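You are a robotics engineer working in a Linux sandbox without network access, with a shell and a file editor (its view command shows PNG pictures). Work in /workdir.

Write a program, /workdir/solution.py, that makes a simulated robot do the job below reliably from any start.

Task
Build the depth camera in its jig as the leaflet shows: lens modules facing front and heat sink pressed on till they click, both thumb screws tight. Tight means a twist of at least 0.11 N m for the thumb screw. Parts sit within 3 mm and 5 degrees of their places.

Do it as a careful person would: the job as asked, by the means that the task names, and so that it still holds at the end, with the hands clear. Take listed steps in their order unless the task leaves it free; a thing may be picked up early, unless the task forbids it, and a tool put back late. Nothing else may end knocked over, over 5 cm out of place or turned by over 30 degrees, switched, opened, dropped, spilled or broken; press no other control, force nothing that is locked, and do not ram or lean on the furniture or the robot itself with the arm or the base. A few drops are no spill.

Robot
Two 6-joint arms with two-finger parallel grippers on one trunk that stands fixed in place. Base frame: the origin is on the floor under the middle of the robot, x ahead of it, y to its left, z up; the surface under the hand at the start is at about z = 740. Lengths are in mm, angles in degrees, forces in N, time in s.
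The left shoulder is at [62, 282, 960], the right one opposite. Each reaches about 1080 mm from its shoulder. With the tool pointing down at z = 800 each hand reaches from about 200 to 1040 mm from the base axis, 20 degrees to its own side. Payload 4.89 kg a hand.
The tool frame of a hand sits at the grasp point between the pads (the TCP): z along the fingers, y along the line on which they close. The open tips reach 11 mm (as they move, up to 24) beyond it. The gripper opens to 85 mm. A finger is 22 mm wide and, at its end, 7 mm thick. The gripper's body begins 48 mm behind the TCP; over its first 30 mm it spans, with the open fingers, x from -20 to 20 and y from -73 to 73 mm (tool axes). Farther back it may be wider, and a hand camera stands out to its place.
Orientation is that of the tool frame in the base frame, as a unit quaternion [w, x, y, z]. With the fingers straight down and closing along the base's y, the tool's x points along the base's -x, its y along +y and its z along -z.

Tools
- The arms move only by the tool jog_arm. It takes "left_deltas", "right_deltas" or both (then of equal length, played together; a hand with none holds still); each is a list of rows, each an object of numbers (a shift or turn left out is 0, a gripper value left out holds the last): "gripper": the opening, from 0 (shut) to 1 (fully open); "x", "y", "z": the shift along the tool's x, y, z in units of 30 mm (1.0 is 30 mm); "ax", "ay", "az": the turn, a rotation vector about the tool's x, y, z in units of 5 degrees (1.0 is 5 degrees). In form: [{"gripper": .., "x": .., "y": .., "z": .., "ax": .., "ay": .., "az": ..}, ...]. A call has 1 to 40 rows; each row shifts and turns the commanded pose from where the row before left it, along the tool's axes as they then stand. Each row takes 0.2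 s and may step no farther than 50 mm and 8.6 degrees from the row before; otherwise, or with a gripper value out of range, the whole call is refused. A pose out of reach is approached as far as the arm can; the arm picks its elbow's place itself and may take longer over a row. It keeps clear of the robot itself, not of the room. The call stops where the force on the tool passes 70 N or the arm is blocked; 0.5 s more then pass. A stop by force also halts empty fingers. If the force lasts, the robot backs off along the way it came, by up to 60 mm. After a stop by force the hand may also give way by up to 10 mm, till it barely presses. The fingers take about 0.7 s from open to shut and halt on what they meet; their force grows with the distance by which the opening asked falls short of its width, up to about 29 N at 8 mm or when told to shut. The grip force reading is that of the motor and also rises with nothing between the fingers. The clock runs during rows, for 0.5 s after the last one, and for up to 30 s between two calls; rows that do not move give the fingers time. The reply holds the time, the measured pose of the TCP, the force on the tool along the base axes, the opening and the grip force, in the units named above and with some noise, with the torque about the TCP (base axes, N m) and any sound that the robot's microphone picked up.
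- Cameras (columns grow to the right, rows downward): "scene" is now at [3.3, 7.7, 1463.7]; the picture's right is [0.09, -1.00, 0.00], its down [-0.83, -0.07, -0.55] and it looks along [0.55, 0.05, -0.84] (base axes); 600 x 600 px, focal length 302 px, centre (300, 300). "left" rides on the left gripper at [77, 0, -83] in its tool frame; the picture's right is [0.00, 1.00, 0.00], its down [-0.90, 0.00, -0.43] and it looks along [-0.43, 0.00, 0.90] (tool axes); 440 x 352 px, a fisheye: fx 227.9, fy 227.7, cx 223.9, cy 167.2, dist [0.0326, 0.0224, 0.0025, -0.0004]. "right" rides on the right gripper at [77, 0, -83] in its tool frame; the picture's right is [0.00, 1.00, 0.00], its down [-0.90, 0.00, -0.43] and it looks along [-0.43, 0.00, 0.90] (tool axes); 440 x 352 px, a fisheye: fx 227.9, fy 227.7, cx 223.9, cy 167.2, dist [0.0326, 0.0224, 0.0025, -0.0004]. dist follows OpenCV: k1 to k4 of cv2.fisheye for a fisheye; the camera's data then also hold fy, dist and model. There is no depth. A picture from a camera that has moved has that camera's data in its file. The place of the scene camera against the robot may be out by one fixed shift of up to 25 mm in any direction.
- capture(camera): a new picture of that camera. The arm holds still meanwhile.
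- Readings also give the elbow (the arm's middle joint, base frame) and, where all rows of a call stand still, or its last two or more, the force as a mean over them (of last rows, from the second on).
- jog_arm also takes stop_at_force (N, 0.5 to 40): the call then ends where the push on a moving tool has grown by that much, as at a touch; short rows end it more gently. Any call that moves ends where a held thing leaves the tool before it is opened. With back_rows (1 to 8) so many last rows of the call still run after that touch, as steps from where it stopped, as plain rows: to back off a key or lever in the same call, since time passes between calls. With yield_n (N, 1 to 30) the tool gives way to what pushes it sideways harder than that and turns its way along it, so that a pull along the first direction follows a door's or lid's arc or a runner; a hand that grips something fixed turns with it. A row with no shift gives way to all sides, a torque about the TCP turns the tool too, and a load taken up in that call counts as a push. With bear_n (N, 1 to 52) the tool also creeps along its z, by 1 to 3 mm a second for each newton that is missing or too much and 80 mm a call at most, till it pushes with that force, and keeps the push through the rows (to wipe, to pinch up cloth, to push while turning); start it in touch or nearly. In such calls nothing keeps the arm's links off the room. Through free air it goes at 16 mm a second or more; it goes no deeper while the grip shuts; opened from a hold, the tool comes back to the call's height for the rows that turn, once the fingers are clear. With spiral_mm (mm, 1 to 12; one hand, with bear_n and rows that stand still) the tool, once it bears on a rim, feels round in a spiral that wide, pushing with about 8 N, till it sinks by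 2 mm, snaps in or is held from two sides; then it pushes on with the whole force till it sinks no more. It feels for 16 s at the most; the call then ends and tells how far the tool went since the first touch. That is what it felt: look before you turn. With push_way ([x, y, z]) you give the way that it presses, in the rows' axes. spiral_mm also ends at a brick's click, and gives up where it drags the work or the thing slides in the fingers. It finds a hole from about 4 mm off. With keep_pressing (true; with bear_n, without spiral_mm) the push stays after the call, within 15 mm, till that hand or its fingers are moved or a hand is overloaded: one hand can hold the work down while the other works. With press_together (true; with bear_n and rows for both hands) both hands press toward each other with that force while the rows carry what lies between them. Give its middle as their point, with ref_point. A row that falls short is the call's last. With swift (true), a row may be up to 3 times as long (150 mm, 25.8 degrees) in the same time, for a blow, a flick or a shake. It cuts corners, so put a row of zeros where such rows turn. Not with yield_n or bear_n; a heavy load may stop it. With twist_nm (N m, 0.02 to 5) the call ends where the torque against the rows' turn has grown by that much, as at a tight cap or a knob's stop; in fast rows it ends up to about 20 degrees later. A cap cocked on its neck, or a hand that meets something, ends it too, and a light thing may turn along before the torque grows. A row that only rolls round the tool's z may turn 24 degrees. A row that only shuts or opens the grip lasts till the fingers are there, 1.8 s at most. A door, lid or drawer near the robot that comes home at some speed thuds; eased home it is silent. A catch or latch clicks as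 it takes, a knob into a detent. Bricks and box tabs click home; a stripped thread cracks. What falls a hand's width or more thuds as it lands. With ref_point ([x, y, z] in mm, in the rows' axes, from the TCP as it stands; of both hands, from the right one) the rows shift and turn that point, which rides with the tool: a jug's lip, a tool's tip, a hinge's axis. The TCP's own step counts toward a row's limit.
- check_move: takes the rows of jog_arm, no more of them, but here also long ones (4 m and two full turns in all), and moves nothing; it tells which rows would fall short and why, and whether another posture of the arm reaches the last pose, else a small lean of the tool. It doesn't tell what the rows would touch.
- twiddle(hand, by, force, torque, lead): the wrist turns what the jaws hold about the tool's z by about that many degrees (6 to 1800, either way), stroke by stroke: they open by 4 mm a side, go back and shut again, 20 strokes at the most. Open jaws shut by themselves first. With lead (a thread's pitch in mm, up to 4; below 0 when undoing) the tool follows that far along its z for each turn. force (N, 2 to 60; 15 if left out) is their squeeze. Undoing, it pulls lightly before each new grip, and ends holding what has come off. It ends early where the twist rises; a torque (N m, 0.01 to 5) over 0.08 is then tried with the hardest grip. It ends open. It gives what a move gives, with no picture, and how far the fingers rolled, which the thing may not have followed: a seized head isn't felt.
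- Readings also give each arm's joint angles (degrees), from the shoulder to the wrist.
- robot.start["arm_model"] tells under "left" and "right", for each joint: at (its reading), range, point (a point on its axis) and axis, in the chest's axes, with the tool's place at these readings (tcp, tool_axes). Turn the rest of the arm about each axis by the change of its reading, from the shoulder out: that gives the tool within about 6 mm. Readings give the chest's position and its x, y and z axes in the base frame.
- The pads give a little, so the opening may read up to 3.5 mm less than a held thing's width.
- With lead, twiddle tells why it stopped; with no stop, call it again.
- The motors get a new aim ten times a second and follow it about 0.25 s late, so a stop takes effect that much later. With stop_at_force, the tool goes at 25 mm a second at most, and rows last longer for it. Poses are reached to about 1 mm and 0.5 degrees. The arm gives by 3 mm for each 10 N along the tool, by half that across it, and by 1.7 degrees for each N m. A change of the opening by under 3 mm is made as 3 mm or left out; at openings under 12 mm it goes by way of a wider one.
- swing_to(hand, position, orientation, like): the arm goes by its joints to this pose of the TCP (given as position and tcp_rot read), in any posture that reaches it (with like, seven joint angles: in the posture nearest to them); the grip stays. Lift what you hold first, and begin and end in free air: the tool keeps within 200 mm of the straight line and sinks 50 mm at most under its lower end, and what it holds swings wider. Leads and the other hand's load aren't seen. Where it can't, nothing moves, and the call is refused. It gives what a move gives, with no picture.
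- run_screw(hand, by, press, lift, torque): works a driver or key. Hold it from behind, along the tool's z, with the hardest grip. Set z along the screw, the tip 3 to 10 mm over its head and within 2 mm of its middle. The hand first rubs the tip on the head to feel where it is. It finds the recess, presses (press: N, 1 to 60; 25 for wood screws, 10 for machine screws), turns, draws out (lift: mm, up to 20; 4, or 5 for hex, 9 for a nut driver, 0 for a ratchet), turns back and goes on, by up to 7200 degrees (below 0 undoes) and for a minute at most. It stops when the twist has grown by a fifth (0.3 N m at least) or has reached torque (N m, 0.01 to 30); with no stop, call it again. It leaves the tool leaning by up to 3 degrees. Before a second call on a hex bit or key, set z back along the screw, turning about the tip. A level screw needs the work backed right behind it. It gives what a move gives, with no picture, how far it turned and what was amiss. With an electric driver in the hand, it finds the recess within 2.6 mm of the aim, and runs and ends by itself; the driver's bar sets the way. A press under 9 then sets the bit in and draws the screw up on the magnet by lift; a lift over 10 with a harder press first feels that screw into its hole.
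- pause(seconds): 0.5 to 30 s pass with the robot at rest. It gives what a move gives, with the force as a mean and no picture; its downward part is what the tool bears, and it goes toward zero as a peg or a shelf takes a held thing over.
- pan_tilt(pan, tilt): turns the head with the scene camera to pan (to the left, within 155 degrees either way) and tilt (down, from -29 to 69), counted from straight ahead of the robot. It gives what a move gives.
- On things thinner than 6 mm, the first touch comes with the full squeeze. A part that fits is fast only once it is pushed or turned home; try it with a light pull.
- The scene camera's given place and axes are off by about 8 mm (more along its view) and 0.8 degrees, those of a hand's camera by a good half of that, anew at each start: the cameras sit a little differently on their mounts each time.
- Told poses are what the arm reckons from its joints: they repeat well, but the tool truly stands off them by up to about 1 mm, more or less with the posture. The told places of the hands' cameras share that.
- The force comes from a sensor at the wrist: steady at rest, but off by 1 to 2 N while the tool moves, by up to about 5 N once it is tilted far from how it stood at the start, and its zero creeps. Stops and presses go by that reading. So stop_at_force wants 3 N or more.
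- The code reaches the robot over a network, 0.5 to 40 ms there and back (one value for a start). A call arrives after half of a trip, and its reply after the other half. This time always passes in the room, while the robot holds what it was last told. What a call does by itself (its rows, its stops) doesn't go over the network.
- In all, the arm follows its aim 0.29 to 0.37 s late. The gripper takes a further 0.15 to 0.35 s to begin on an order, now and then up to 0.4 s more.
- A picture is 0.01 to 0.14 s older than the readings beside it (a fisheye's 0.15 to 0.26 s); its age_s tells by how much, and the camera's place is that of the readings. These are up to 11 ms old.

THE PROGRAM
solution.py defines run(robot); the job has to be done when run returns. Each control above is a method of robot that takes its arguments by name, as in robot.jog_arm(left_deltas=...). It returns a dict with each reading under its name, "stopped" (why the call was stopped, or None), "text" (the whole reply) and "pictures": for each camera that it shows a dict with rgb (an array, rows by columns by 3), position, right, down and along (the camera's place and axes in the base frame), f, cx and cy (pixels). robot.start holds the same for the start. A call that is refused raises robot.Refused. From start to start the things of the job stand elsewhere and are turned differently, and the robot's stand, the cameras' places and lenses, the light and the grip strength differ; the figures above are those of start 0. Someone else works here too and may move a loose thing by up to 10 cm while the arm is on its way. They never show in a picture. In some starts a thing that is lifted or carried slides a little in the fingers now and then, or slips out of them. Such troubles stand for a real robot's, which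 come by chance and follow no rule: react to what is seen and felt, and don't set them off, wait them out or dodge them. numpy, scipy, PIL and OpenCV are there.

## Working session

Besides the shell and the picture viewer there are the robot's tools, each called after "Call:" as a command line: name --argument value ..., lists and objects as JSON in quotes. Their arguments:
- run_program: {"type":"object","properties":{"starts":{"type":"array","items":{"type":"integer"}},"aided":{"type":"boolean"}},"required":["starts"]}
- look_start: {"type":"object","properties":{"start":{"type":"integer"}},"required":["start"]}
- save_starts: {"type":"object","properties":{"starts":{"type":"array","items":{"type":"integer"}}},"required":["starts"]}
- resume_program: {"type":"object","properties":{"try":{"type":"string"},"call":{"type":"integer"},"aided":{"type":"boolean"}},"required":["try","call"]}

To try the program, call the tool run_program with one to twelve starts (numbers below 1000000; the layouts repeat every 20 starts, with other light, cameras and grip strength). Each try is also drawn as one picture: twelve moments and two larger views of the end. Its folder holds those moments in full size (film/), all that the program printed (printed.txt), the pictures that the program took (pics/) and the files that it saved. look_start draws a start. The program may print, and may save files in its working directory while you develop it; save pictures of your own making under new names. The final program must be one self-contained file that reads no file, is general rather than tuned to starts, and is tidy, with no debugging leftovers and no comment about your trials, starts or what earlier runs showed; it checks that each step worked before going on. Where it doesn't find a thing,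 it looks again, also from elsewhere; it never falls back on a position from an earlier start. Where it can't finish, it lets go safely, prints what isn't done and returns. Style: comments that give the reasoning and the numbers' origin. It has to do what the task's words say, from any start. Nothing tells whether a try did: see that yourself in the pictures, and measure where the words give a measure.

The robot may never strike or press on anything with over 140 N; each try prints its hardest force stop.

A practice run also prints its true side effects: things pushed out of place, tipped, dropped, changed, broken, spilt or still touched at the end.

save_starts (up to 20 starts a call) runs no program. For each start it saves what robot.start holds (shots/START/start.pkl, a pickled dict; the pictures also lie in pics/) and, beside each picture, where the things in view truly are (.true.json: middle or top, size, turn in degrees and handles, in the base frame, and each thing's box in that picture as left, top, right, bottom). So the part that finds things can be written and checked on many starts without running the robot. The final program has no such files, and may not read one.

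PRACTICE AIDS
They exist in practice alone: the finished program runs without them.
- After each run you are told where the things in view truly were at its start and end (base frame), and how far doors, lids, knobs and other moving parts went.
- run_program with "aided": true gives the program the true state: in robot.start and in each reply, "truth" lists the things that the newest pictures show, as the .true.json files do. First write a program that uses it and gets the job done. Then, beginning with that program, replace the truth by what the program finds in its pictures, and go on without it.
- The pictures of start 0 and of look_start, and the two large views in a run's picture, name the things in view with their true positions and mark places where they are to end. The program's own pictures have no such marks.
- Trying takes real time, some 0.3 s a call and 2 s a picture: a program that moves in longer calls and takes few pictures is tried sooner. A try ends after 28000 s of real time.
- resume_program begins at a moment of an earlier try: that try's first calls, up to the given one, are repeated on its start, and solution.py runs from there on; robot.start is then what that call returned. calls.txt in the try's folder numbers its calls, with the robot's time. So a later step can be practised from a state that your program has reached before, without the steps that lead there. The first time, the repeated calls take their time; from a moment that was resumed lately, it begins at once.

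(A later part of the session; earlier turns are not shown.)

View /workdir/v/a.png

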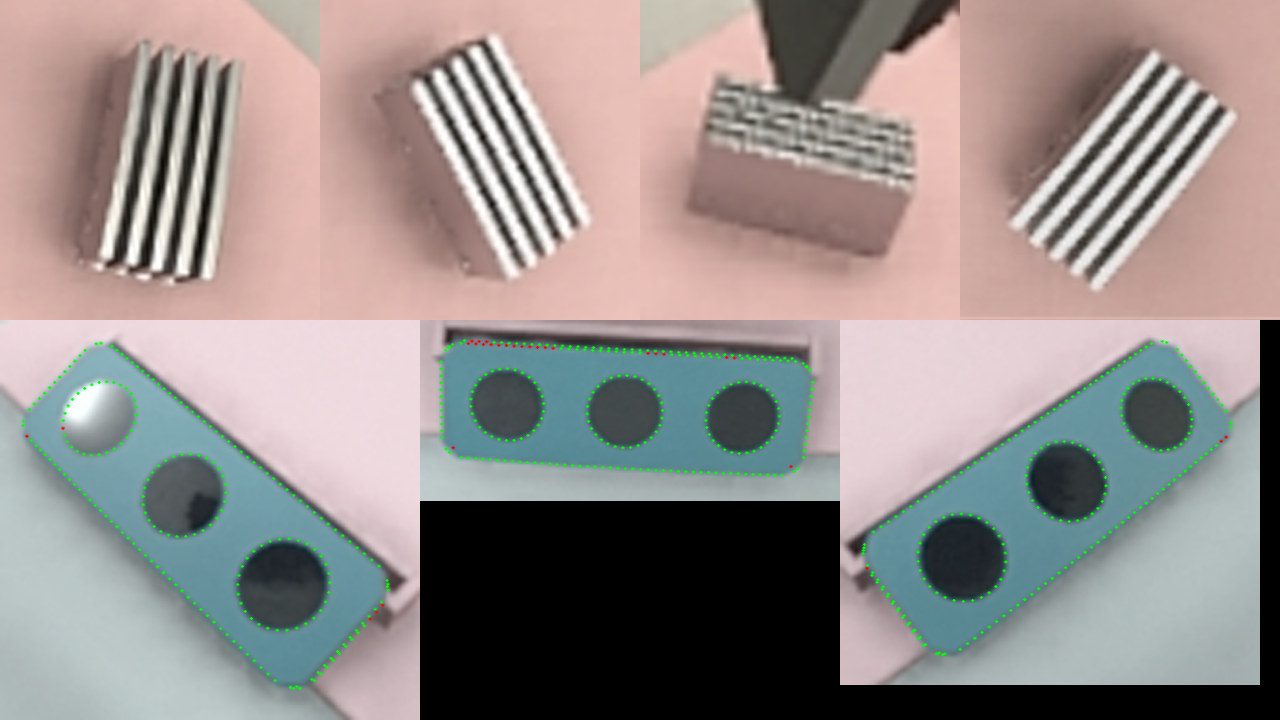

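```bash
cd /workdir && wc -l src/*.py && cat build.sh && cat src/a_geom.py src/b_shape.py src/c_parts.py
```

```text
   91 src/a_geom.py
  168 src/b_shape.py
  165 src/c_parts.py
  195 src/d_view.py
  147 src/e_find.py
  142 src/f_arm.py
  189 src/g_table.py
  223 src/h_bench.py
  114 src/i_plan.py
  247 src/j_job.py
 1681 total
#!/bin/bash
# build.sh [extra dev files]: solution.py = src/* + extras
cd /workdir; cat src/*.py "$@" > solution.py; python3 -m py_compile solution.py
import re
from collections import namedtuple
from functools import cached_property, lru_cache

import cv2
import numpy as np
from scipy import ndimage
from scipy.spatial.transform import Rotation

# ---------------------------------------------------------------------------
# Poses are 4 x 4 matrices in mm; angles are in degrees.
# ---------------------------------------------------------------------------
X, Y, UP = np.eye(3)


def unit(v):
    v = np.asarray(v, float)
    return v / np.maximum(np.linalg.norm(v, axis=-1, keepdims=True), 1e-12)


def pose(position=(0, 0, 0), axes=None):
    T = np.eye(4)
    T[:3, 3] = position
    if axes is not None:
        T[:3, :3] = axes
    return T


def shift(x=0.0, y=0.0, z=0.0):
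    return pose((x, y, z))


def turn(x=0.0, y=0.0, z=0.0):
    """The pose that turns by the rotation vector (x, y, z)."""
    return pose(axes=cv2.Rodrigues(np.radians([x, y, z], dtype=float))[0])


def motion(six):
    """The pose of three shifts and a rotation vector."""
    return shift(*six[:3]) @ turn(*six[3:])


def around(point, T):
    """The turn T, made about that point."""
    return shift(*point) @ T @ shift(*np.negative(point))


def inv(T):
    return pose(-T[:3, :3].T @ T[:3, 3], T[:3, :3].T)


def apply(T, points):
    return np.asarray(points, float) @ T[:3, :3].T + T[:3, 3]


def rotvec(T):
    return Rotation.from_matrix(T[:3, :3]).as_rotvec(degrees=True)


def apart(A, B):
    """The distance and the angle between two poses."""
    return np.linalg.norm(A[:3, 3] - B[:3, 3]), np.linalg.norm(rotvec(inv(A) @ B))


def angle(a, b):
    return np.degrees(np.arccos(np.clip(unit(a) @ unit(b), -1, 1)))


def heading(v):
    return np.degrees(np.arctan2(v[1], v[0]))


def wrap(a):
    return (a + 180) % 360 - 180


def level(bearing):
    """The horizontal unit vector of that heading."""
    return np.array([np.cos(np.radians(bearing)), np.sin(np.radians(bearing)), 0.0])


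def tipping(a, b):
    """The shortest turn, as a rotation vector, that takes direction a to b."""
    return unit(np.cross(a, b)) * angle(a, b)


def frame(position, z, y):
    """The pose whose z axis is z and whose y axis is as near to y as can be."""
    z = unit(z)
    x = unit(np.cross(y, z))
    return pose(position, np.stack([x, np.cross(z, x), z], 1))


# ---------------------------------------------------------------------------
# Shapes: the edges and colours that a camera sees of a thing, and the solids that it is made of.
# ---------------------------------------------------------------------------
SIGHT_LINES = unit(np.random.default_rng(0).normal(size=(400, 3)))    # about 10 degrees apart


def spokes_round(axis, n):
    t = 2 * np.pi * np.arange(n)[:, None] / n
    return np.cos(t) * np.eye(3)[(axis + 1) % 3] + np.sin(t) * np.eye(3)[(axis + 2) % 3]


class Shape:
    """Points along edges, painted patches of surface, and the boxes and rods that block a view or a finger."""

    def __init__(self, spacing=2.0, grain=4.0):
        self.spacing, self.grain = spacing, grain
        self.points, self.tangents = np.zeros((0, 3)), np.zeros((0, 3))
        self.boxes, self.rods, self.patches = [], [], []

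    def count(self, length):
        return max(1, int(round(length / self.spacing)))

    def add(self, points, tangents):
        self.points = np.vstack([self.points, points])
        self.tangents = np.vstack([self.tangents, np.broadcast_to(tangents, points.shape)])

    def line(self, a, b):
        a, b = np.array(a, float), np.array(b, float)
        length = np.linalg.norm(b - a)
        margin = min(1.0 / length, 0.4)    # corners blur into each other: keep 1 mm off them
        n = self.count(length)
        t = margin + (1 - 2 * margin) * (np.arange(n) + 0.5) / n
        self.add(a + t[:, None] * (b - a), (b - a) / length)

    def loop(self, corners):
        for a, b in zip(corners, corners[1:] + corners[:1]):
            self.line(a, b)

    def rectangle(self, x0, x1, y0, y1, z):
        self.loop([(x0, y0, z), (x1, y0, z), (x1, y1, z), (x0, y1, z)])

    def circle(self, centre, radius, axis=2, above=-2.0):
        spokes = spokes_round(axis, max(10, self.count(2 * np.pi * radius)))
        spokes = spokes[spokes[:, 2] > above]
        self.add(centre + radius * spokes, np.cross(np.eye(3)[axis], spokes))

    def steps(self, a, b):
        n = max(1, int(round((b - a) / self.grain)))
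        return a + (b - a) * (np.arange(n) + 0.5) / n

    def face(self, low, high, axis, side, paint):
        """Paints the lower (side -1) or upper (1) face across that axis of the box from low to high."""
        ticks = [self.steps(a, b) for a, b in zip(low, high)]
        ticks[axis] = [high[axis] if side > 0 else low[axis]]
        points = np.stack(np.meshgrid(*ticks), -1).reshape(-1, 3)
        area = np.prod(np.delete(np.subtract(high, low), axis)) / len(points)
        self.patches += [(p, side * area * np.eye(3)[axis], paint) for p in points]

    def box(self, x0, x1, y0, y1, z0, z1, edges="top sides foot", paint=None):
        (x0, x1), (y0, y1) = sorted((x0, x1)), sorted((y0, y1))
        self.boxes.append([(x0, y0, z0), (x1, y1, z1)])
        for axis in range(3 if paint else 0):
            for side in (-1, 1):
                self.face(*self.boxes[-1], axis, side, paint)
        if "top" in edges:
            self.rectangle(x0, x1, y0, y1, z1)
        if "foot" in edges:
            self.rectangle(x0, x1, y0, y1, z0)
        if "sides" in edges:
            for x in (x0, x1):
                for y in (y0, y1):
                    self.line((x, y, z0), (x, y, z1))

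    def rod(self, start, length, radius, axis=2, edges="top sides foot", paint=None):
        start, along = np.array(start, float), np.eye(3)[axis]
        self.rods.append((start, length, radius, axis, self.count(length) if "sides" in edges else 0))
        if "foot" in edges:
            self.circle(start, radius, axis)
        if "top" in edges:
            self.circle(start + length * along, radius, axis)
        if paint:
            spokes, heights = spokes_round(axis, max(8, int(7 * radius / self.grain))), self.steps(0, length)
            wall, end = 2 * np.pi * radius * length / len(spokes) / len(heights), np.pi * radius ** 2 / len(spokes) / 2
            for spoke in spokes:
                self.patches += [(start + radius * spoke + h * along, wall * spoke, paint) for h in heights]
                for r in (0.5 * radius, 0.87 * radius):    # two rings of equal area
                    self.patches += [(start + r * spoke, -end * along, paint),
                                     (start + r * spoke + length * along, end * along, paint)]

    @cached_property
    def skin(self):
        """The patches that lie open: their places, their outward normals as long as their areas, their paints."""
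        points, normals, paints = (np.array(column) for column in zip(*self.patches))
        bare = self.distance(points + 0.2 * unit(normals)) > 0
        return points[bare].astype(np.float32), normals[bare].astype(np.float32), paints[bare]

    @cached_property
    def skin_in_sight(self):
        """For each of SIGHT_LINES, which patches of the skin are not hidden by the shape itself."""
        return np.array([~self.hides(self.skin[0], self.centre + 200 * line) for line in SIGHT_LINES])

    @cached_property
    def hull(self):
        """Points along the edges of the solids, to measure how near they come to another shape."""
        wire = Shape(3.0)
        for (x0, y0, z0), (x1, y1, z1) in self.boxes:
            wire.box(x0, x1, y0, y1, z0, z1)
            wire.add(np.array(np.meshgrid((x0, x1), (y0, y1), (z0, z1))).reshape(3, -1).T, UP)
        for start, length, radius, axis, _ in self.rods:
            wire.rod(start, length, radius, axis)
        return wire.points

    @cached_property
    def centre(self):
        return (self.hull.min(0) + self.hull.max(0)) / 2

    @cached_property
    def radius(self):
        return np.linalg.norm(self.hull - self.centre, axis=1).max()

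    def distance(self, points):
        """How far each point is from the solids; below 0 inside them."""
        beyond = [np.maximum(np.subtract(low, points), points - high) for low, high in self.boxes]
        for start, length, radius, axis, _ in self.rods:
            p = points - start
            beyond.append(np.stack([np.linalg.norm(np.delete(p, axis, 1), axis=1) - radius,
                                    np.abs(p[:, axis] - length / 2) - length / 2], 1))
        return np.min([np.linalg.norm(np.maximum(b, 0), axis=1) + np.minimum(b.max(1), 0) for b in beyond], 0)

    def edges(self, eye):
        """All edge points and directions, with the outlines of the rods as seen from eye."""
        points, tangents = [self.points], [self.tangents]
        for start, length, radius, axis, n in self.rods:
            along = np.eye(3)[axis]
            to_eye = (eye - start) * (1 - along)
            c = min(radius / max(np.linalg.norm(to_eye), 1e-6), 1.0)
            spine = start + along * (1 + (length - 2) * (np.arange(n)[:, None] + 0.5) / max(n, 1))
            for side in (-1, 1):
                out = c * unit(to_eye) + side * np.sqrt(1 - c * c) * np.cross(along, unit(to_eye))
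                points.append(spine + radius * out)
                tangents.append(np.tile(along, (n, 1)))
        return np.vstack(points), np.vstack(tangents)

    def hides(self, points, eye, grow=-0.05):
        """Which of the points lie behind the solids, each grown by that much, as seen from eye."""
        d = eye - points
        d = np.where(np.abs(d) < 1e-9, 1e-9, d)
        hidden = np.zeros(len(points), bool)
        if self.boxes:
            b = np.array(self.boxes, float)
            t0 = (b[:, 0, None] - grow - points) / d
            t1 = (b[:, 1, None] + grow - points) / d
            enter, leave = np.minimum(t0, t1).max(2), np.maximum(t0, t1).min(2)
            hidden |= ((enter < leave) & (leave > 0) & (enter < 1)).any(0)
        for start, length, radius, axis, _ in self.rods:
            across = [i for i in range(3) if i != axis]
            p, q = (points - start)[:, across], d[:, across]
            a, b = (q * q).sum(1), (p * q).sum(1)
            square = b * b - a * ((p * p).sum(1) - (radius + grow) ** 2)
            root = np.sqrt(np.maximum(square, 0))
            t0 = (start[axis] - grow - points[:, axis]) / d[:, axis]
            t1 = (start[axis] + length + grow - points[:, axis]) / d[:, axis]
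            enter = np.maximum((-b - root) / a, np.minimum(t0, t1))
            leave = np.minimum((root - b) / a, np.maximum(t0, t1))
            hidden |= (square > 0) & (enter < leave) & (leave > 0) & (enter < 1)
        return hidden


# ---------------------------------------------------------------------------
# The things. All sizes were measured on the parts with the hand cameras.
# Each part's frame is that of the finished camera seen from its front: x to the
# right, y to the back, z up.
# ---------------------------------------------------------------------------
BENCH_Z = 740.0      # the task's figure for the bench top
PAD_Z = 745.0        # the foam pads are 5 mm thick
JIG_Z = 750.0        # the jig's plate is 10 mm thick

CASE_FLOOR, CASE_TOP = 4.0, 36.0
POSTS = [(-40.0, 48.0), (40.0, 48.0)]
SOCKETS = {"red": (-30.0, -27.0), "yellow": (0.0, -27.0), "blue": (30.0, -27.0), "heat sink": (0.0, 27.0)}
BOARD_TOP, CHIP_TOP, CAN_TOP = 2.0, 2.7, 16.0
BOARD_IN_CASE = shift(0, -7, 8.3)   # the board's holes (y = 29) on the case's pins (y = 22)
PLATE_IN_CASE = shift(0, -56.1, CASE_FLOOR)
COVER_IN_CASE = shift(0, 0, CASE_TOP + 4)
HEAD_RADIUS, HEAD_HEIGHT, SHAFT_LENGTH = 9.0, 13.5, 9.3


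def case_shape():
    """The case with its jig; the origin is the middle of the case's underside."""
    s = Shape(3.0, 12.0)
    s.box(-51.5, 51.5, -61, 61, 0, CASE_FLOOR, "", "beige")
    s.box(-51.5, 51.5, 58.3, 61, 0, CASE_TOP, "", "beige")
    s.loop([(x, y, CASE_TOP) for x, y in [(-51.4, -60.9), (-51.4, 60.9), (51.4, 60.9), (51.4, -60.9),
                                          (48.6, -60.9), (48.6, 58.1), (-48.6, 58.1), (-48.6, -60.9)]])
    s.line((-48, 58.1, CASE_FLOOR), (48, 58.1, CASE_FLOOR))
    s.box(-76.7, 76.7, -83.4, 83.4, -10, -0.3, "top")
    for k in (-1, 1):
        s.box(k * 48.6, k * 51.4, -60.9, 60.9, 0, CASE_TOP, "", "beige")
        s.line((k * 48.6, -50, CASE_FLOOR), (k * 48.6, 58, CASE_FLOOR))
        s.rod((k * 40, 48.1, CASE_FLOOR), CASE_TOP - CASE_FLOOR, 5.75, paint="yellow")
        s.circle((k * 40, 48.1, CASE_TOP), 2.6)
        for y0, y1 in ((-60.9, -58.7), (-53.5, -51.3)):
            s.box(k * 43.7, k * 48.6, y0, y1, CASE_FLOOR, 33.8, "top")
        for j in (-1, 1):
            s.line((k * 51.4, j * 60.9, 10), (k * 51.4, j * 60.9, CASE_TOP))
            s.circle((k * 69.1, j * 76.1, -0.3), 4.9)
            s.box(k * 30, k * 52, j * 61.5, j * 71.5, -0.3, 2.5, "", "black")
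            s.box(k * 52, k * 62, j * 35, j * 71.5, -0.3, 8, "", "black")
    return s


def pad_shape(side):
    """The origin is the middle of the top. The left pad has rails, the right one tubes and the plate's holder."""
    s = Shape(4.0, 12.0)
    s.box(-115, 115, -100, 100, BENCH_Z - PAD_Z, 0, "top")
    s.face(*s.boxes[-1], 2, 1, "pink")
    if side == "left":
        for x in (19.5, 69.5):
            s.box(x - 3.5, x + 3.5, 2, 86, 0, 8, "top")
    else:
        s.box(-81, 21, -80.5, -69.5, 0, 8, "top")
        for y in (0, 60):
            s.rod((75, y, 0), 16, 10)
    return s


def board_shape():
    """The origin is the middle of the board's underside. The metal can is its handle."""
    s = Shape(2.5, 6.0)
    s.box(-41.8, 41.8, -40.8, 40.8, 0, BOARD_TOP, "top")
    s.face(*s.boxes[-1], 2, 1, "green")
    s.box(-19.8, 19.8, -1.8, 9.7, BOARD_TOP, CAN_TOP - 0.3, "top sides")
    s.face(*s.boxes[-1], 2, 1, "grey")
    s.box(-8.2, 8.2, 19.8, 34.2, BOARD_TOP, 2.5, "top")
    for k in (-1, 1):
        s.circle((k * 33, 29, BOARD_TOP), 2.65)
    for name, (x, y) in SOCKETS.items():
        a, b = (18.55, 9.55) if name == "heat sink" else (9.55, 8.55)
        for wall in (0, 1.95):
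            s.rectangle(x - a - wall, x + a + wall, y - b - wall, y + b + wall, 4.6)
        for k in (-1, 1):
            for wall in ((x + k * a, x + k * (a + 1.95), y - b, y + b), (x - a, x + a, y + k * b, y + k * (b + 1.95))):
                s.box(*wall, BOARD_TOP, 4.5, "")
                s.face(*s.boxes[-1], 2, 1, "black" if name == "heat sink" else name)
    return s


def lens_shape(paint):
    """The origin is the middle of the foot; the barrel points to -y. Only its chamfer tells the foot from a flank."""
    s = Shape(1.5, 4.0)
    s.box(-9, 9, -8, 8, 2, 19, paint=paint)
    s.box(-7.9, 7.9, -6.9, 6.9, 0, 2, "foot", paint)
    s.rod((0, -13, 10.8), 5, 5.75, axis=1, paint="black")
    return s


def sink_shape():
    """The origin is the middle of the foot; five fins run along x. Its flanks mirror whatever it stands on."""
    s = Shape(2.0, 4.0)
    s.box(-17.9, 17.9, -9, 9, 0, 17.7, "top sides", "odd")
    s.face(*s.boxes[-1], 2, 1, "fins")
    for y in np.arange(-7.1, 8, 2.03):
        s.line((-17, y, 17.7), (17, y, 17.7))
    return s


def plate_shape():
    """The origin is the middle of the lower edge."""
    s = Shape(2.0, 5.0)
    s.box(-47.4, 47.4, -1.85, 1.85, 3.2, 27, "")
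    s.box(-44.2, 44.2, -1.85, 1.85, 0, 30.2, "", "teal")
    # The three windows show no teal, nor does the strip that stands in the holder.
    s.patches = [(p, *rest) for p, *rest in s.patches
                 if p[2] > 8 and min(np.hypot(p[0] - x, p[2] - 14) for x in (-30, 0, 30)) > 9.5]
    outline = [(-44.2, 0), (-47.4, 3.2), (-47.4, 27), (-44.2, 30.2), (44.2, 30.2), (47.4, 27), (47.4, 3.2), (44.2, 0)]
    for y in (-1.85, 1.85):
        s.loop([(x, y, z) for x, z in outline])
        for x in (-30, 0, 30):
            s.circle((x, y, 13.6), 9.5, axis=1, above=0.7)    # lower down, the window's wall blurs its edge
    for x, z in outline:
        s.line((x, -1.85, z), (x, 1.85, z))
    return s


def cover_shape():
    """The origin is the middle of the upper face; a rim under the cover fits into the case."""
    s = Shape(3.0, 8.0)
    s.box(-51.3, 51.3, -60.9, 60.9, -4, 0, "top")
    s.face(*s.boxes[-1], 2, 1, "beige")
    s.box(-47, 47, -50, 40, -7, -4, "")
    s.box(-7.35, 7.35, -33.6, 29.1, 0, 11.6)
    s.face(*s.boxes[-1], 2, 1, "beige")
    for x, y in POSTS:
        s.circle((x, y, 0), 3.0)
        s.circle((x, y, 0), 3.0)    # twice, for only the holes tell the back from the front
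    return s


def screw_shape():
    """The origin is where the shaft meets the head; z points out of the head."""
    s = Shape(1.5, 3.5)
    # The head's rims and the tip are rounded: their edges show 0.9 mm short of the ends.
    s.rod((0, 0, 0.9), HEAD_HEIGHT - 1.7, HEAD_RADIUS, paint="black")
    s.rod((0, 0, 0.9 - SHAFT_LENGTH), SHAFT_LENGTH, 2.3, edges="sides foot", paint="steel")
    return s


def tip_reach(gap):
    """How far the finger tips stand beyond the TCP: they swing on 57.5 mm links, from 11 mm (open) to 24."""
    return np.sqrt(57.5 ** 2 - (gap / 2 - 5.5) ** 2) - 33.0


@lru_cache(maxsize=64)
def hand_shape(gap, camera=False):
    """The gripper in its tool frame. Its edges are those of the pads that face the camera."""
    s, tip = Shape(1.5), tip_reach(gap)
    for k in (-1, 1):
        inner, outer = k * (gap / 2 + 1.4), k * (gap / 2 + 6.6)
        s.loop([(11, inner, tip - 3.9), (11, outer, tip - 3.9), (11, outer, tip - 37.9), (11, inner, tip - 37.9)])
        s.box(-11, 11, k * gap / 2, k * (gap / 2 + 7), tip - 38, tip, "")
        s.box(-8, 8, k * gap / 2, k * (gap / 2 + 13), tip - 38, tip - 6, "")
        s.box(-13, 13, k * gap / 2, k * (gap / 2 + 20), tip - 50, tip - 34, "")
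        s.box(-19, 19, k * (gap / 2 + 1), k * (gap / 2 + 32), -60, tip - 45, "")
    s.box(-20, 20, -73, 73, -90, -52, "")
    s.box(-60, 40, -45, 45, -150, -75, "")
    if camera:
        s.box(40, 100, -25, 25, -130, -76, "")
    return s


CASE = case_shape()
```

```bash
cd /workdir && cat src/d_view.py src/e_find.py
```

```text
# ---------------------------------------------------------------------------
# Pictures, and fitting shapes to their edges.
# ---------------------------------------------------------------------------
MOUNT = frame((77, 0, -83), (-0.430, 0, 0.903), (-0.903, 0, -0.430))    # a hand's camera in its tool frame

# A paint is told by the log ratios of red and of blue to green, after dividing by the bench's grey. Light and
# shade move it along a line: the table gives the two ends and the scatter round it, as measured in the pictures.
PAINTS = {"red": ((0.5, 0), (1.2, -0.07), 0.15), "yellow": ((0.2, -0.5), (0.25, -1.3), 0.15),
          "blue": ((-0.05, 0.35), (-0.5, 0.55), 0.12), "green": ((-0.15, -0.13), (-0.8, -0.48), 0.1),
          "teal": ((-0.12, 0.06), (-0.6, 0.12), 0.06), "beige": ((0.06, -0.07), (0.08, -0.16), 0.04),
          "pink": ((0.2, 0.025), (0.35, 0.02), 0.07), "grey": ((0, 0), (0, 0.02), 0.09),
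          "black": ((0, 0), (0.1, 0.02), 0.13)}


def bench_colour(rgb):
    """The commonest of the nearly neutral colours in a picture."""
    pixels = cv2.blur(rgb.astype(np.float32), (5, 5))[::3, ::3].reshape(-1, 3)
    pixels = pixels[(pixels.min(1) > 70) & (pixels.max(1) < 245)]
    tints = np.log(pixels[:, [0, 2]] / pixels[:, [1]])
    counts = ndimage.gaussian_filter(np.histogram2d(*tints.T, 40, [[-0.2, 0.2]] * 2)[0], 1)
    commonest = np.array(np.unravel_index(counts.argmax(), counts.shape)) / 100 - 0.195
    return np.median(pixels[np.linalg.norm(tints - commonest, axis=1) < 0.025], 0)


class View:
    """One picture of a hand camera, with all that tells where it was taken from."""

    def __init__(self, picture, arm):
        self.rgb = picture["rgb"]
        # Scaled to one mean brightness, so that edge strengths mean the same in any light.
        self.image = self.rgb.astype(np.float32) * np.float32(140 / max(np.percentile(self.rgb, 70), 20))
        self.size = np.array(self.rgb.shape[1::-1])
        self.focal = np.array([picture["f"], picture["fy"]])
        self.centre = np.array([picture["cx"], picture["cy"]])
        self.dist = np.asarray(picture["dist"], float)
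        self.arm, self.tool, self.gap = arm, arm.pose, arm.gap
        self.hand = hand_shape(round(arm.gap, 1))

    @property
    def pose(self):
        # The place told with the picture is some mm out; the tool's reading and the calibrated mount are not.
        return self.tool @ MOUNT @ self.arm.mount_error

    def pixels(self, local):
        """Points in the camera's own frame to pixels, by OpenCV's fisheye model."""
        r = np.maximum(np.hypot(local[..., 0], local[..., 1]), 1e-9)
        t = np.arctan2(r, local[..., 2])
        bent = t * np.polyval([*self.dist[::-1], 1.0], t * t)
        return local[..., :2] * (bent / r)[..., None] * self.focal + self.centre

    def project(self, points):
        return self.pixels(apply(inv(self.pose), points))

    def rays(self, uv):
        m = (np.asarray(uv, float) - self.centre) / self.focal
        bent = np.maximum(np.linalg.norm(m, axis=-1), 1e-9)
        t = bent
        for _ in range(10):
            t = bent / np.polyval([*self.dist[::-1], 1.0], t * t)
        local = np.concatenate([m * (np.sin(t) / bent)[..., None], np.cos(t)[..., None]], -1)
        return local @ self.pose[:3, :3].T

    def on_plane(self, uv, z):
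        d, eye = self.rays(uv), self.pose[:3, 3]
        return eye + d * ((z - eye[2]) / np.minimum(d[..., 2], -1e-3))[..., None]

    def sees(self, points, others=(), margin=4):
        """Which points (base frame) are in the picture and hidden neither by the hand nor by the others."""
        uv, eye = self.project(points), self.pose[:3, 3]
        free = ((uv > margin) & (uv < self.size - 1 - margin)).all(1)
        for shape, T, grow in [(self.hand, self.tool, 1.2)] + [(s, T, -0.05) for s, T in others]:
            free &= ~shape.hides(apply(inv(T), points), apply(inv(T), eye), grow)
        return free

    @cached_property
    def open_pixels(self):
        """1 where the picture shows the room, 0 on the hand and along the border."""
        grid = np.stack(np.meshgrid(*(np.arange(1.5, n, 4) for n in self.size)), -1)
        to_tool = inv(self.tool) @ self.pose
        far = apply(inv(self.tool), self.pose[:3, 3] + 300 * self.rays(grid.reshape(-1, 2)))
        free = ~self.hand.hides(far, to_tool[:3, 3], 3.0).reshape(grid.shape[:2])
        free = np.kron(free, np.ones((4, 4), np.float32))
        return np.pad(free[1:-1, 1:-1], 1)

    @cached_property
    def paints(self):
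        """For each paint a map from 1 (the pixel has it) to -1 (it has not); 0 where nothing is known."""
        colour = cv2.GaussianBlur(self.rgb.astype(np.float32), (0, 0), 0.8) / np.float32(self.arm.white)
        logs = np.log(colour + 0.1)    # the 0.1 keeps the grain of dark pixels from looking like colour
        tint, light = logs[..., [0, 2]] - logs[..., [1]], colour.max(2)
        maps = {}
        for name, (a, b, scatter) in PAINTS.items():
            along = np.subtract(b, a)
            off = tint - a - np.clip((tint - a) @ along / (along @ along), 0, 1)[..., None] * along
            maps[name] = np.exp(-0.5 * (off ** 2).sum(2) / scatter ** 2)
        maps["black"] *= np.clip((0.68 - light) / 0.2, 0, 1)
        # Parts lie on the pads and hide them: only the bare bench speaks against a pad.
        maps["pink"] = 0.5 + 0.5 * (maps["pink"] - maps["grey"] * (1 - maps["beige"]) * (1 - maps["pink"]))
        # Bare metal has no colour of its own. It shows as grey that differs from the ground round it.
        ground = cv2.medianBlur(self.rgb, 61) / np.float32(self.arm.white)
        maps["odd"] = np.clip(np.linalg.norm(colour - ground, axis=2) / 0.3, 0, 1)
        maps["steel"] = maps["grey"] * maps["odd"] * np.clip((light - 0.3) / 0.15, 0, 1)
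        ripple = np.sqrt(cv2.GaussianBlur((light - cv2.GaussianBlur(light, (0, 0), 2)) ** 2, (0, 0), 2))
        maps["fins"] = cv2.GaussianBlur(maps["grey"] * np.maximum(maps["odd"], np.clip(ripple / 0.08, 0, 1))
                                        * np.clip((cv2.GaussianBlur(light, (0, 0), 2) - 0.4) / 0.15, 0, 1), (0, 0), 1)
        return {name: np.float32((2 * m - 1) * self.open_pixels) for name, m in maps.items()}

    def outline(self, shape, T, others=()):
        """The visible edge points of a shape: in its own frame, in the picture, and their directions there."""
        eye = apply(inv(T), self.pose[:3, 3])
        points, tangents = shape.edges(eye)
        placed = apply(T, points)
        uv = self.project(placed)
        d = self.project(apply(T, points + tangents)) - uv
        keep = np.linalg.norm(d, axis=1) > 0.3 * self.focal[0] / np.linalg.norm(eye)    # not seen end on
        if shape is not self.hand:
            keep &= ~shape.hides(points, eye) & self.sees(placed, others)
        return points[keep], uv[keep], unit(d[keep])


def sample(image, uv, how=cv2.INTER_LINEAR):
    flat = np.asarray(uv, np.float32).reshape(-1, np.shape(uv)[-2], 2)
    values = cv2.remap(image, flat[..., 0], flat[..., 1], how, borderMode=cv2.BORDER_REPLICATE)
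    return values.reshape(*np.shape(uv)[:-1], -1)


class Matches:
    """For each visible edge point of a shape, the colour step in the picture within reach pixels across it."""

    def __init__(self, view, shape, T, reach, others=()):
        self.view = view
        self.points, uv, along = view.outline(shape, T, others)
        self.normals = along[:, ::-1] * [-1, 1]
        self.offsets = self.weights = np.zeros(len(uv))
        self.found = uv
        if not len(uv):
            return
        s = np.arange(-reach - 1.5, reach + 1.51, 0.25)
        across = uv[:, None] + s[:, None] * self.normals[:, None]
        profile = sum(sample(view.image, across + k * along[:, None], cv2.INTER_CUBIC) for k in (-1.2, 0, 1.2)) / 3
        slope = np.linalg.norm(ndimage.gaussian_filter1d(profile, 2, axis=1, order=1) * 4, axis=2)
        before, here, after = slope[:, :-2], slope[:, 1:-1], slope[:, 2:]
        peaks = (here >= before) & (here > after) & (np.abs(s[1:-1]) <= reach)
        merit = peaks * np.minimum(here, 25) * np.exp(-0.5 * (s[1:-1] / (0.6 * reach)) ** 2)
        best = np.arange(len(uv)), merit.argmax(1)
        a, b, c = before[best], here[best], after[best]
        # Grain alone makes steps of up to about 3 grey levels a pixel; from 15 on an edge is beyond doubt.
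        self.weights = np.clip((b - 3) / 12, 0, 1) * (merit[best] > 0)
        top = s[1:-1][best[1]] + 0.125 * (a - c) / np.minimum(a - 2 * b + c, -1e-6)
        self.offsets = np.where(self.weights > 0, top, 0)
        self.found = uv + self.offsets[:, None] * self.normals

    def errors(self, in_camera):
        return ((self.view.pixels(apply(in_camera, self.points)) - self.found) * self.normals).sum(1)

    def agreement(self):
        return self.weights * np.exp(-0.5 * (self.offsets / 0.7) ** 2)


def improve(errors, x, weights, scale, sigmas):
    """One robust Gauss-Newton step on errors(x), with a pull of x towards zero as loose as sigmas."""
    e = errors(x)
    J = np.stack([(errors(x + 0.01 * d) - e) / 0.01 for d in np.eye(len(x))], 1)
    pull, step = 1 / np.asarray(sigmas, float) ** 2, np.zeros(len(x))
    for _ in range(5):
        w = weights / (1 + ((e + J @ step) / scale) ** 2) ** 2
        step = -np.linalg.solve(J.T @ (J * w[:, None]) + np.diag(pull), J.T @ (w * e) + pull * x)
    return x + step


def fit(shape, guess, views, sigmas, reaches=(3, 2, 1.5, 1.2), others=(), about=None):
    """Moves a shape onto its edges in the views. Gives the pose and the share of the edges that agree.

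    sigmas are the shifts and turns to be expected, in the frame about (the guess itself if none is given).
    """
    about = guess if about is None else about
    own, x = inv(about) @ guess, np.zeros(6)
    cameras = [inv(view.pose) @ about for view in views]
    for reach in reaches:
        sets = [Matches(view, shape, about @ motion(x) @ own, reach, others) for view in views]

        def errors(x):
            T = motion(x) @ own
            return np.concatenate([m.errors(camera @ T) for m, camera in zip(sets, cameras)])

        x = improve(errors, x, np.concatenate([m.weights for m in sets]), 0.5 * reach, sigmas)
    T = about @ motion(x) @ own
    return T, agreement(shape, T, views, others)


def agreement(shape, T, views, others=()):
    shares = np.concatenate([Matches(view, shape, T, 1.5, others).agreement() for view in views])
    return shares.sum() / (len(shares) + 8)    # a few chance hits on a mostly hidden shape must not count


# ---------------------------------------------------------------------------
# Finding things: a colour tells roughly where, the painted skin how it lies, the edges exactly.
# ---------------------------------------------------------------------------
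RANDOM = np.random.default_rng(0)


def spots(paint, size, views, height=BENCH_Z + 15):
    """The places on the bench where a patch of that paint and length stands out, best first."""
    cell = 3.0
    grid = np.stack(np.meshgrid(np.arange(250, 1050, cell), np.arange(-750, 750, cell), [height]), -1)[:, :, 0]
    found, seen = 0, 0
    for view in views:
        uv = view.project(grid)
        # Flat lines of sight smear every upright thing over the bench, so they count for little.
        weight = np.clip(unit(view.pose[:3, 3] - grid)[..., 2] - 0.55, 0, 0.3)
        found += weight * np.maximum(sample(view.paints[paint], uv)[..., 0], 0)
        seen += weight * sample(view.open_pixels, uv)[..., 0]
    share = ndimage.gaussian_filter(found / np.maximum(seen, 0.2), 0.25 * size / cell)
    # A lead or a long edge of the same colour goes on beyond the patch.
    ring = [ndimage.shift(share, spoke[:2] * (0.85 * size + 8) / cell, order=0) for spoke in spokes_round(2, 16)]
    merit = share - 0.7 * np.max(ring, 0)
    peaks = (share == ndimage.maximum_filter(share, int(size / cell))) & (merit > 0.01)
    return list(grid[peaks][np.argsort(-merit[peaks])])


def evidence(shape, poses, views):
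    """For each pose: the skin's area (mm2) that shows the right paint less that with a wrong one, and all in sight."""
    points, normals, paints = shape.skin
    names, layer = np.unique(paints, return_inverse=True)
    net = whole = 0
    for view in views:
        in_camera = np.float32(inv(view.pose) @ poses)
        axes = in_camera[:, :3, :3].transpose(0, 2, 1)
        local = points @ axes + in_camera[:, None, :3, 3]
        to_eye = -(axes @ in_camera[:, :3, 3:])[..., 0] - shape.centre
        area = np.maximum(-((normals @ axes) * unit(local)).sum(2), 0) * shape.skin_in_sight[(to_eye @ SIGHT_LINES.T).argmax(1)]
        uv = np.clip(view.pixels(local), 0, view.size - 1) + layer[:, None] * [0, view.size[1]]
        values = sample(np.vstack([view.paints[name] for name in names]), uv)[..., 0]
        net, whole = net + (area * values).sum(1), whole + (area * (values != 0)).sum(1)
    return net / len(views), whole / len(views)


def paint_share(shape, T, views):
    """From 1, if all of the skin that is in sight shows its paint, to -1."""
    net, whole = evidence(shape, T[None], views)
    return net[0] / (whole[0] + 20)


def jittered(poses, centre, shifts, turns):
    """Each pose shifted, and turned about centre (in its own frame), at random along and about the base's axes."""
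    new = poses.copy()
    spin = Rotation.from_rotvec(RANDOM.normal(size=(len(poses), 3)) * turns, degrees=True).as_matrix()
    new[:, :3, :3] = spin @ poses[:, :3, :3]
    new[:, :3, 3] += (poses[:, :3, :3] - new[:, :3, :3]) @ centre + RANDOM.normal(size=(len(poses), 3)) * shifts
    return new


def search(shape, spot, views, ups, tilt):
    """The best few poses near that spot, by evolution from random ones. ups are the shape's axes that may point up."""
    corners, centre, radius = shape.hull[::max(1, len(shape.hull) // 150)], shape.centre, shape.radius

    def merit(poses):
        # Nothing sinks into the bench, and little lies higher than the pads and their rails.
        foot = (poses[:, 2, :3] @ corners.T).min(1) + poses[:, 2, 3] - BENCH_Z
        return evidence(shape, poses, views)[0] - radius * (np.maximum(-1 - foot, 0) + 0.03 * np.maximum(foot - 5, 0))

    poses = np.array([turn(z=RANDOM.uniform(0, 360)) @ inv(frame((0, 0, 0), ups[i % len(ups)], (0.6, 0.5, 0.4)))
                      for i in range(360)])
    poses[:, :3, 3] = spot - poses[:, :3, :3] @ centre
    poses = jittered(poses, centre, (0.15 * radius, 0.15 * radius, 2), (tilt / 2, tilt / 2, 0))
    merits = merit(poses)
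    # Many lines of descent at first, so that look-alike poses are all tried; then fewer, with finer steps.
    for lines, step in ((36, 1.0), (18, 0.6), (9, 0.35), (4, 0.2)):
        best = np.argsort(-merits)[:lines]
        poses, merits = poses[best], merits[best]
        for _ in range(6):
            young = jittered(np.repeat(poses, 144 // lines, 0), centre, step * (1.5 + 0.04 * radius),
                             step * np.array([tilt / 3, tilt / 3, 9]))
            young_merits = merit(young).reshape(lines, -1)
            pick = young_merits.argmax(1)
            better = young_merits.max(1) > merits
            poses[better] = young.reshape(lines, -1, 4, 4)[better, pick[better]]
            merits = np.maximum(merits, young_merits.max(1))
    order = np.argsort(-merits)
    return poses[order], merits[order]


def settle(shape, guesses, views, others, tilt):
    """The best edge fit from any of the guesses, and then from shaken copies of it: edges side by side can trap a fit."""
    def best(poses):
        return max((fit(shape, T, views, [3, 3, 3, tilt, tilt, 6], (4, 3, 2, 1.5, 1.2), others, shift(*apply(T, shape.centre)))
                    for T in poses), key=lambda result: result[1] + 0.5 * paint_share(shape, result[0], views))

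    T = best(guesses)[0]
    shaken = jittered(np.array([T] * 5), shape.centre, (1.5, 1.5, 2), (tilt / 2, tilt / 2, 3))
    return best([T, shift(z=3) @ T, shift(z=-3) @ T, *shaken])


def find_pad(shape, views, places):
    """A pad lies flat on the bench, with its back away from the robot."""
    results = [(None, 0.0)]
    for place in places:
        for T in search(shape, place, views, [UP], 0)[0]:
            results += [fit(shape, shift(*T[:2, 3], PAD_Z) @ turn(z=(heading(T[:3, 0]) + way) % 180 - 180), views,
                            [10, 10, 0.5, 0.1, 0.1, 5], (8, 6, 4, 3, 2, 1.5)) for way in (0, 90)]
    return max(results, key=lambda result: result[1])


def find_case(view, places):
    """The case as one picture shows it, wherever the camera truly sits, and the share of its edges that agree."""
    results = [(None, 0.0)]
    for place in places:
        T = search(CASE, place, [view], [UP], 0)[0][0]
        results += [fit(CASE, shift(*T[:2, 3], JIG_Z + off) @ turn(z=heading(T[:3, 0])), [view],
                        [10, 10, 10, 0.5, 0.5, 5], (6, 4, 3, 2, 1.5)) for off in (-8, 0, 8)]
    return max(results, key=lambda result: result[1])


def calibrate(arm, views, case):
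    """Finds how the camera truly sits on the hand, and the case as this arm reckons it, from views of the case."""
    x = np.zeros(12)

    def errors(x):
        mount, T = MOUNT @ motion(x[:6]), case @ motion(x[6:])
        return np.concatenate([m.errors(inv(m.view.tool @ mount) @ T) for m in sets]
                              + [m.errors(inv(mount)) for m in pads])

    def step(scale):
        # The task gives the mount's error as about 4 mm and half a degree.
        return improve(errors, x, np.concatenate([m.weights for m in sets] + [4 * m.weights for m in pads]),
                       scale, [4, 4, 6, 0.5, 0.5, 0.5, 20, 20, 1, 0.3, 0.3, 10])

    # The case has many edges side by side, so each picture is first matched by itself.
    sets = [Matches(view, CASE, find_case(view, [apply(case, (0, 0, 15))])[0], 1.5) for view in views]
    pads = []
    for scale in (30, 8, 3, 1):
        x = step(scale)
    # Then the finger pads join in: they tie the camera to the grip.
    for reach in (6, 4, 3, 2, 1.5, 1.2):
        arm.mount_error = motion(x[:6])
        sets = [Matches(view, CASE, case @ motion(x[6:]), min(reach, 2)) for view in views]
        pads = [Matches(view, view.hand, view.tool, reach) for view in views]
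        x = step(0.5 * reach)
    arm.mount_error, case = motion(x[:6]), case @ motion(x[6:])
    return case, min(agreement(CASE, case, [view]) for view in views)
```

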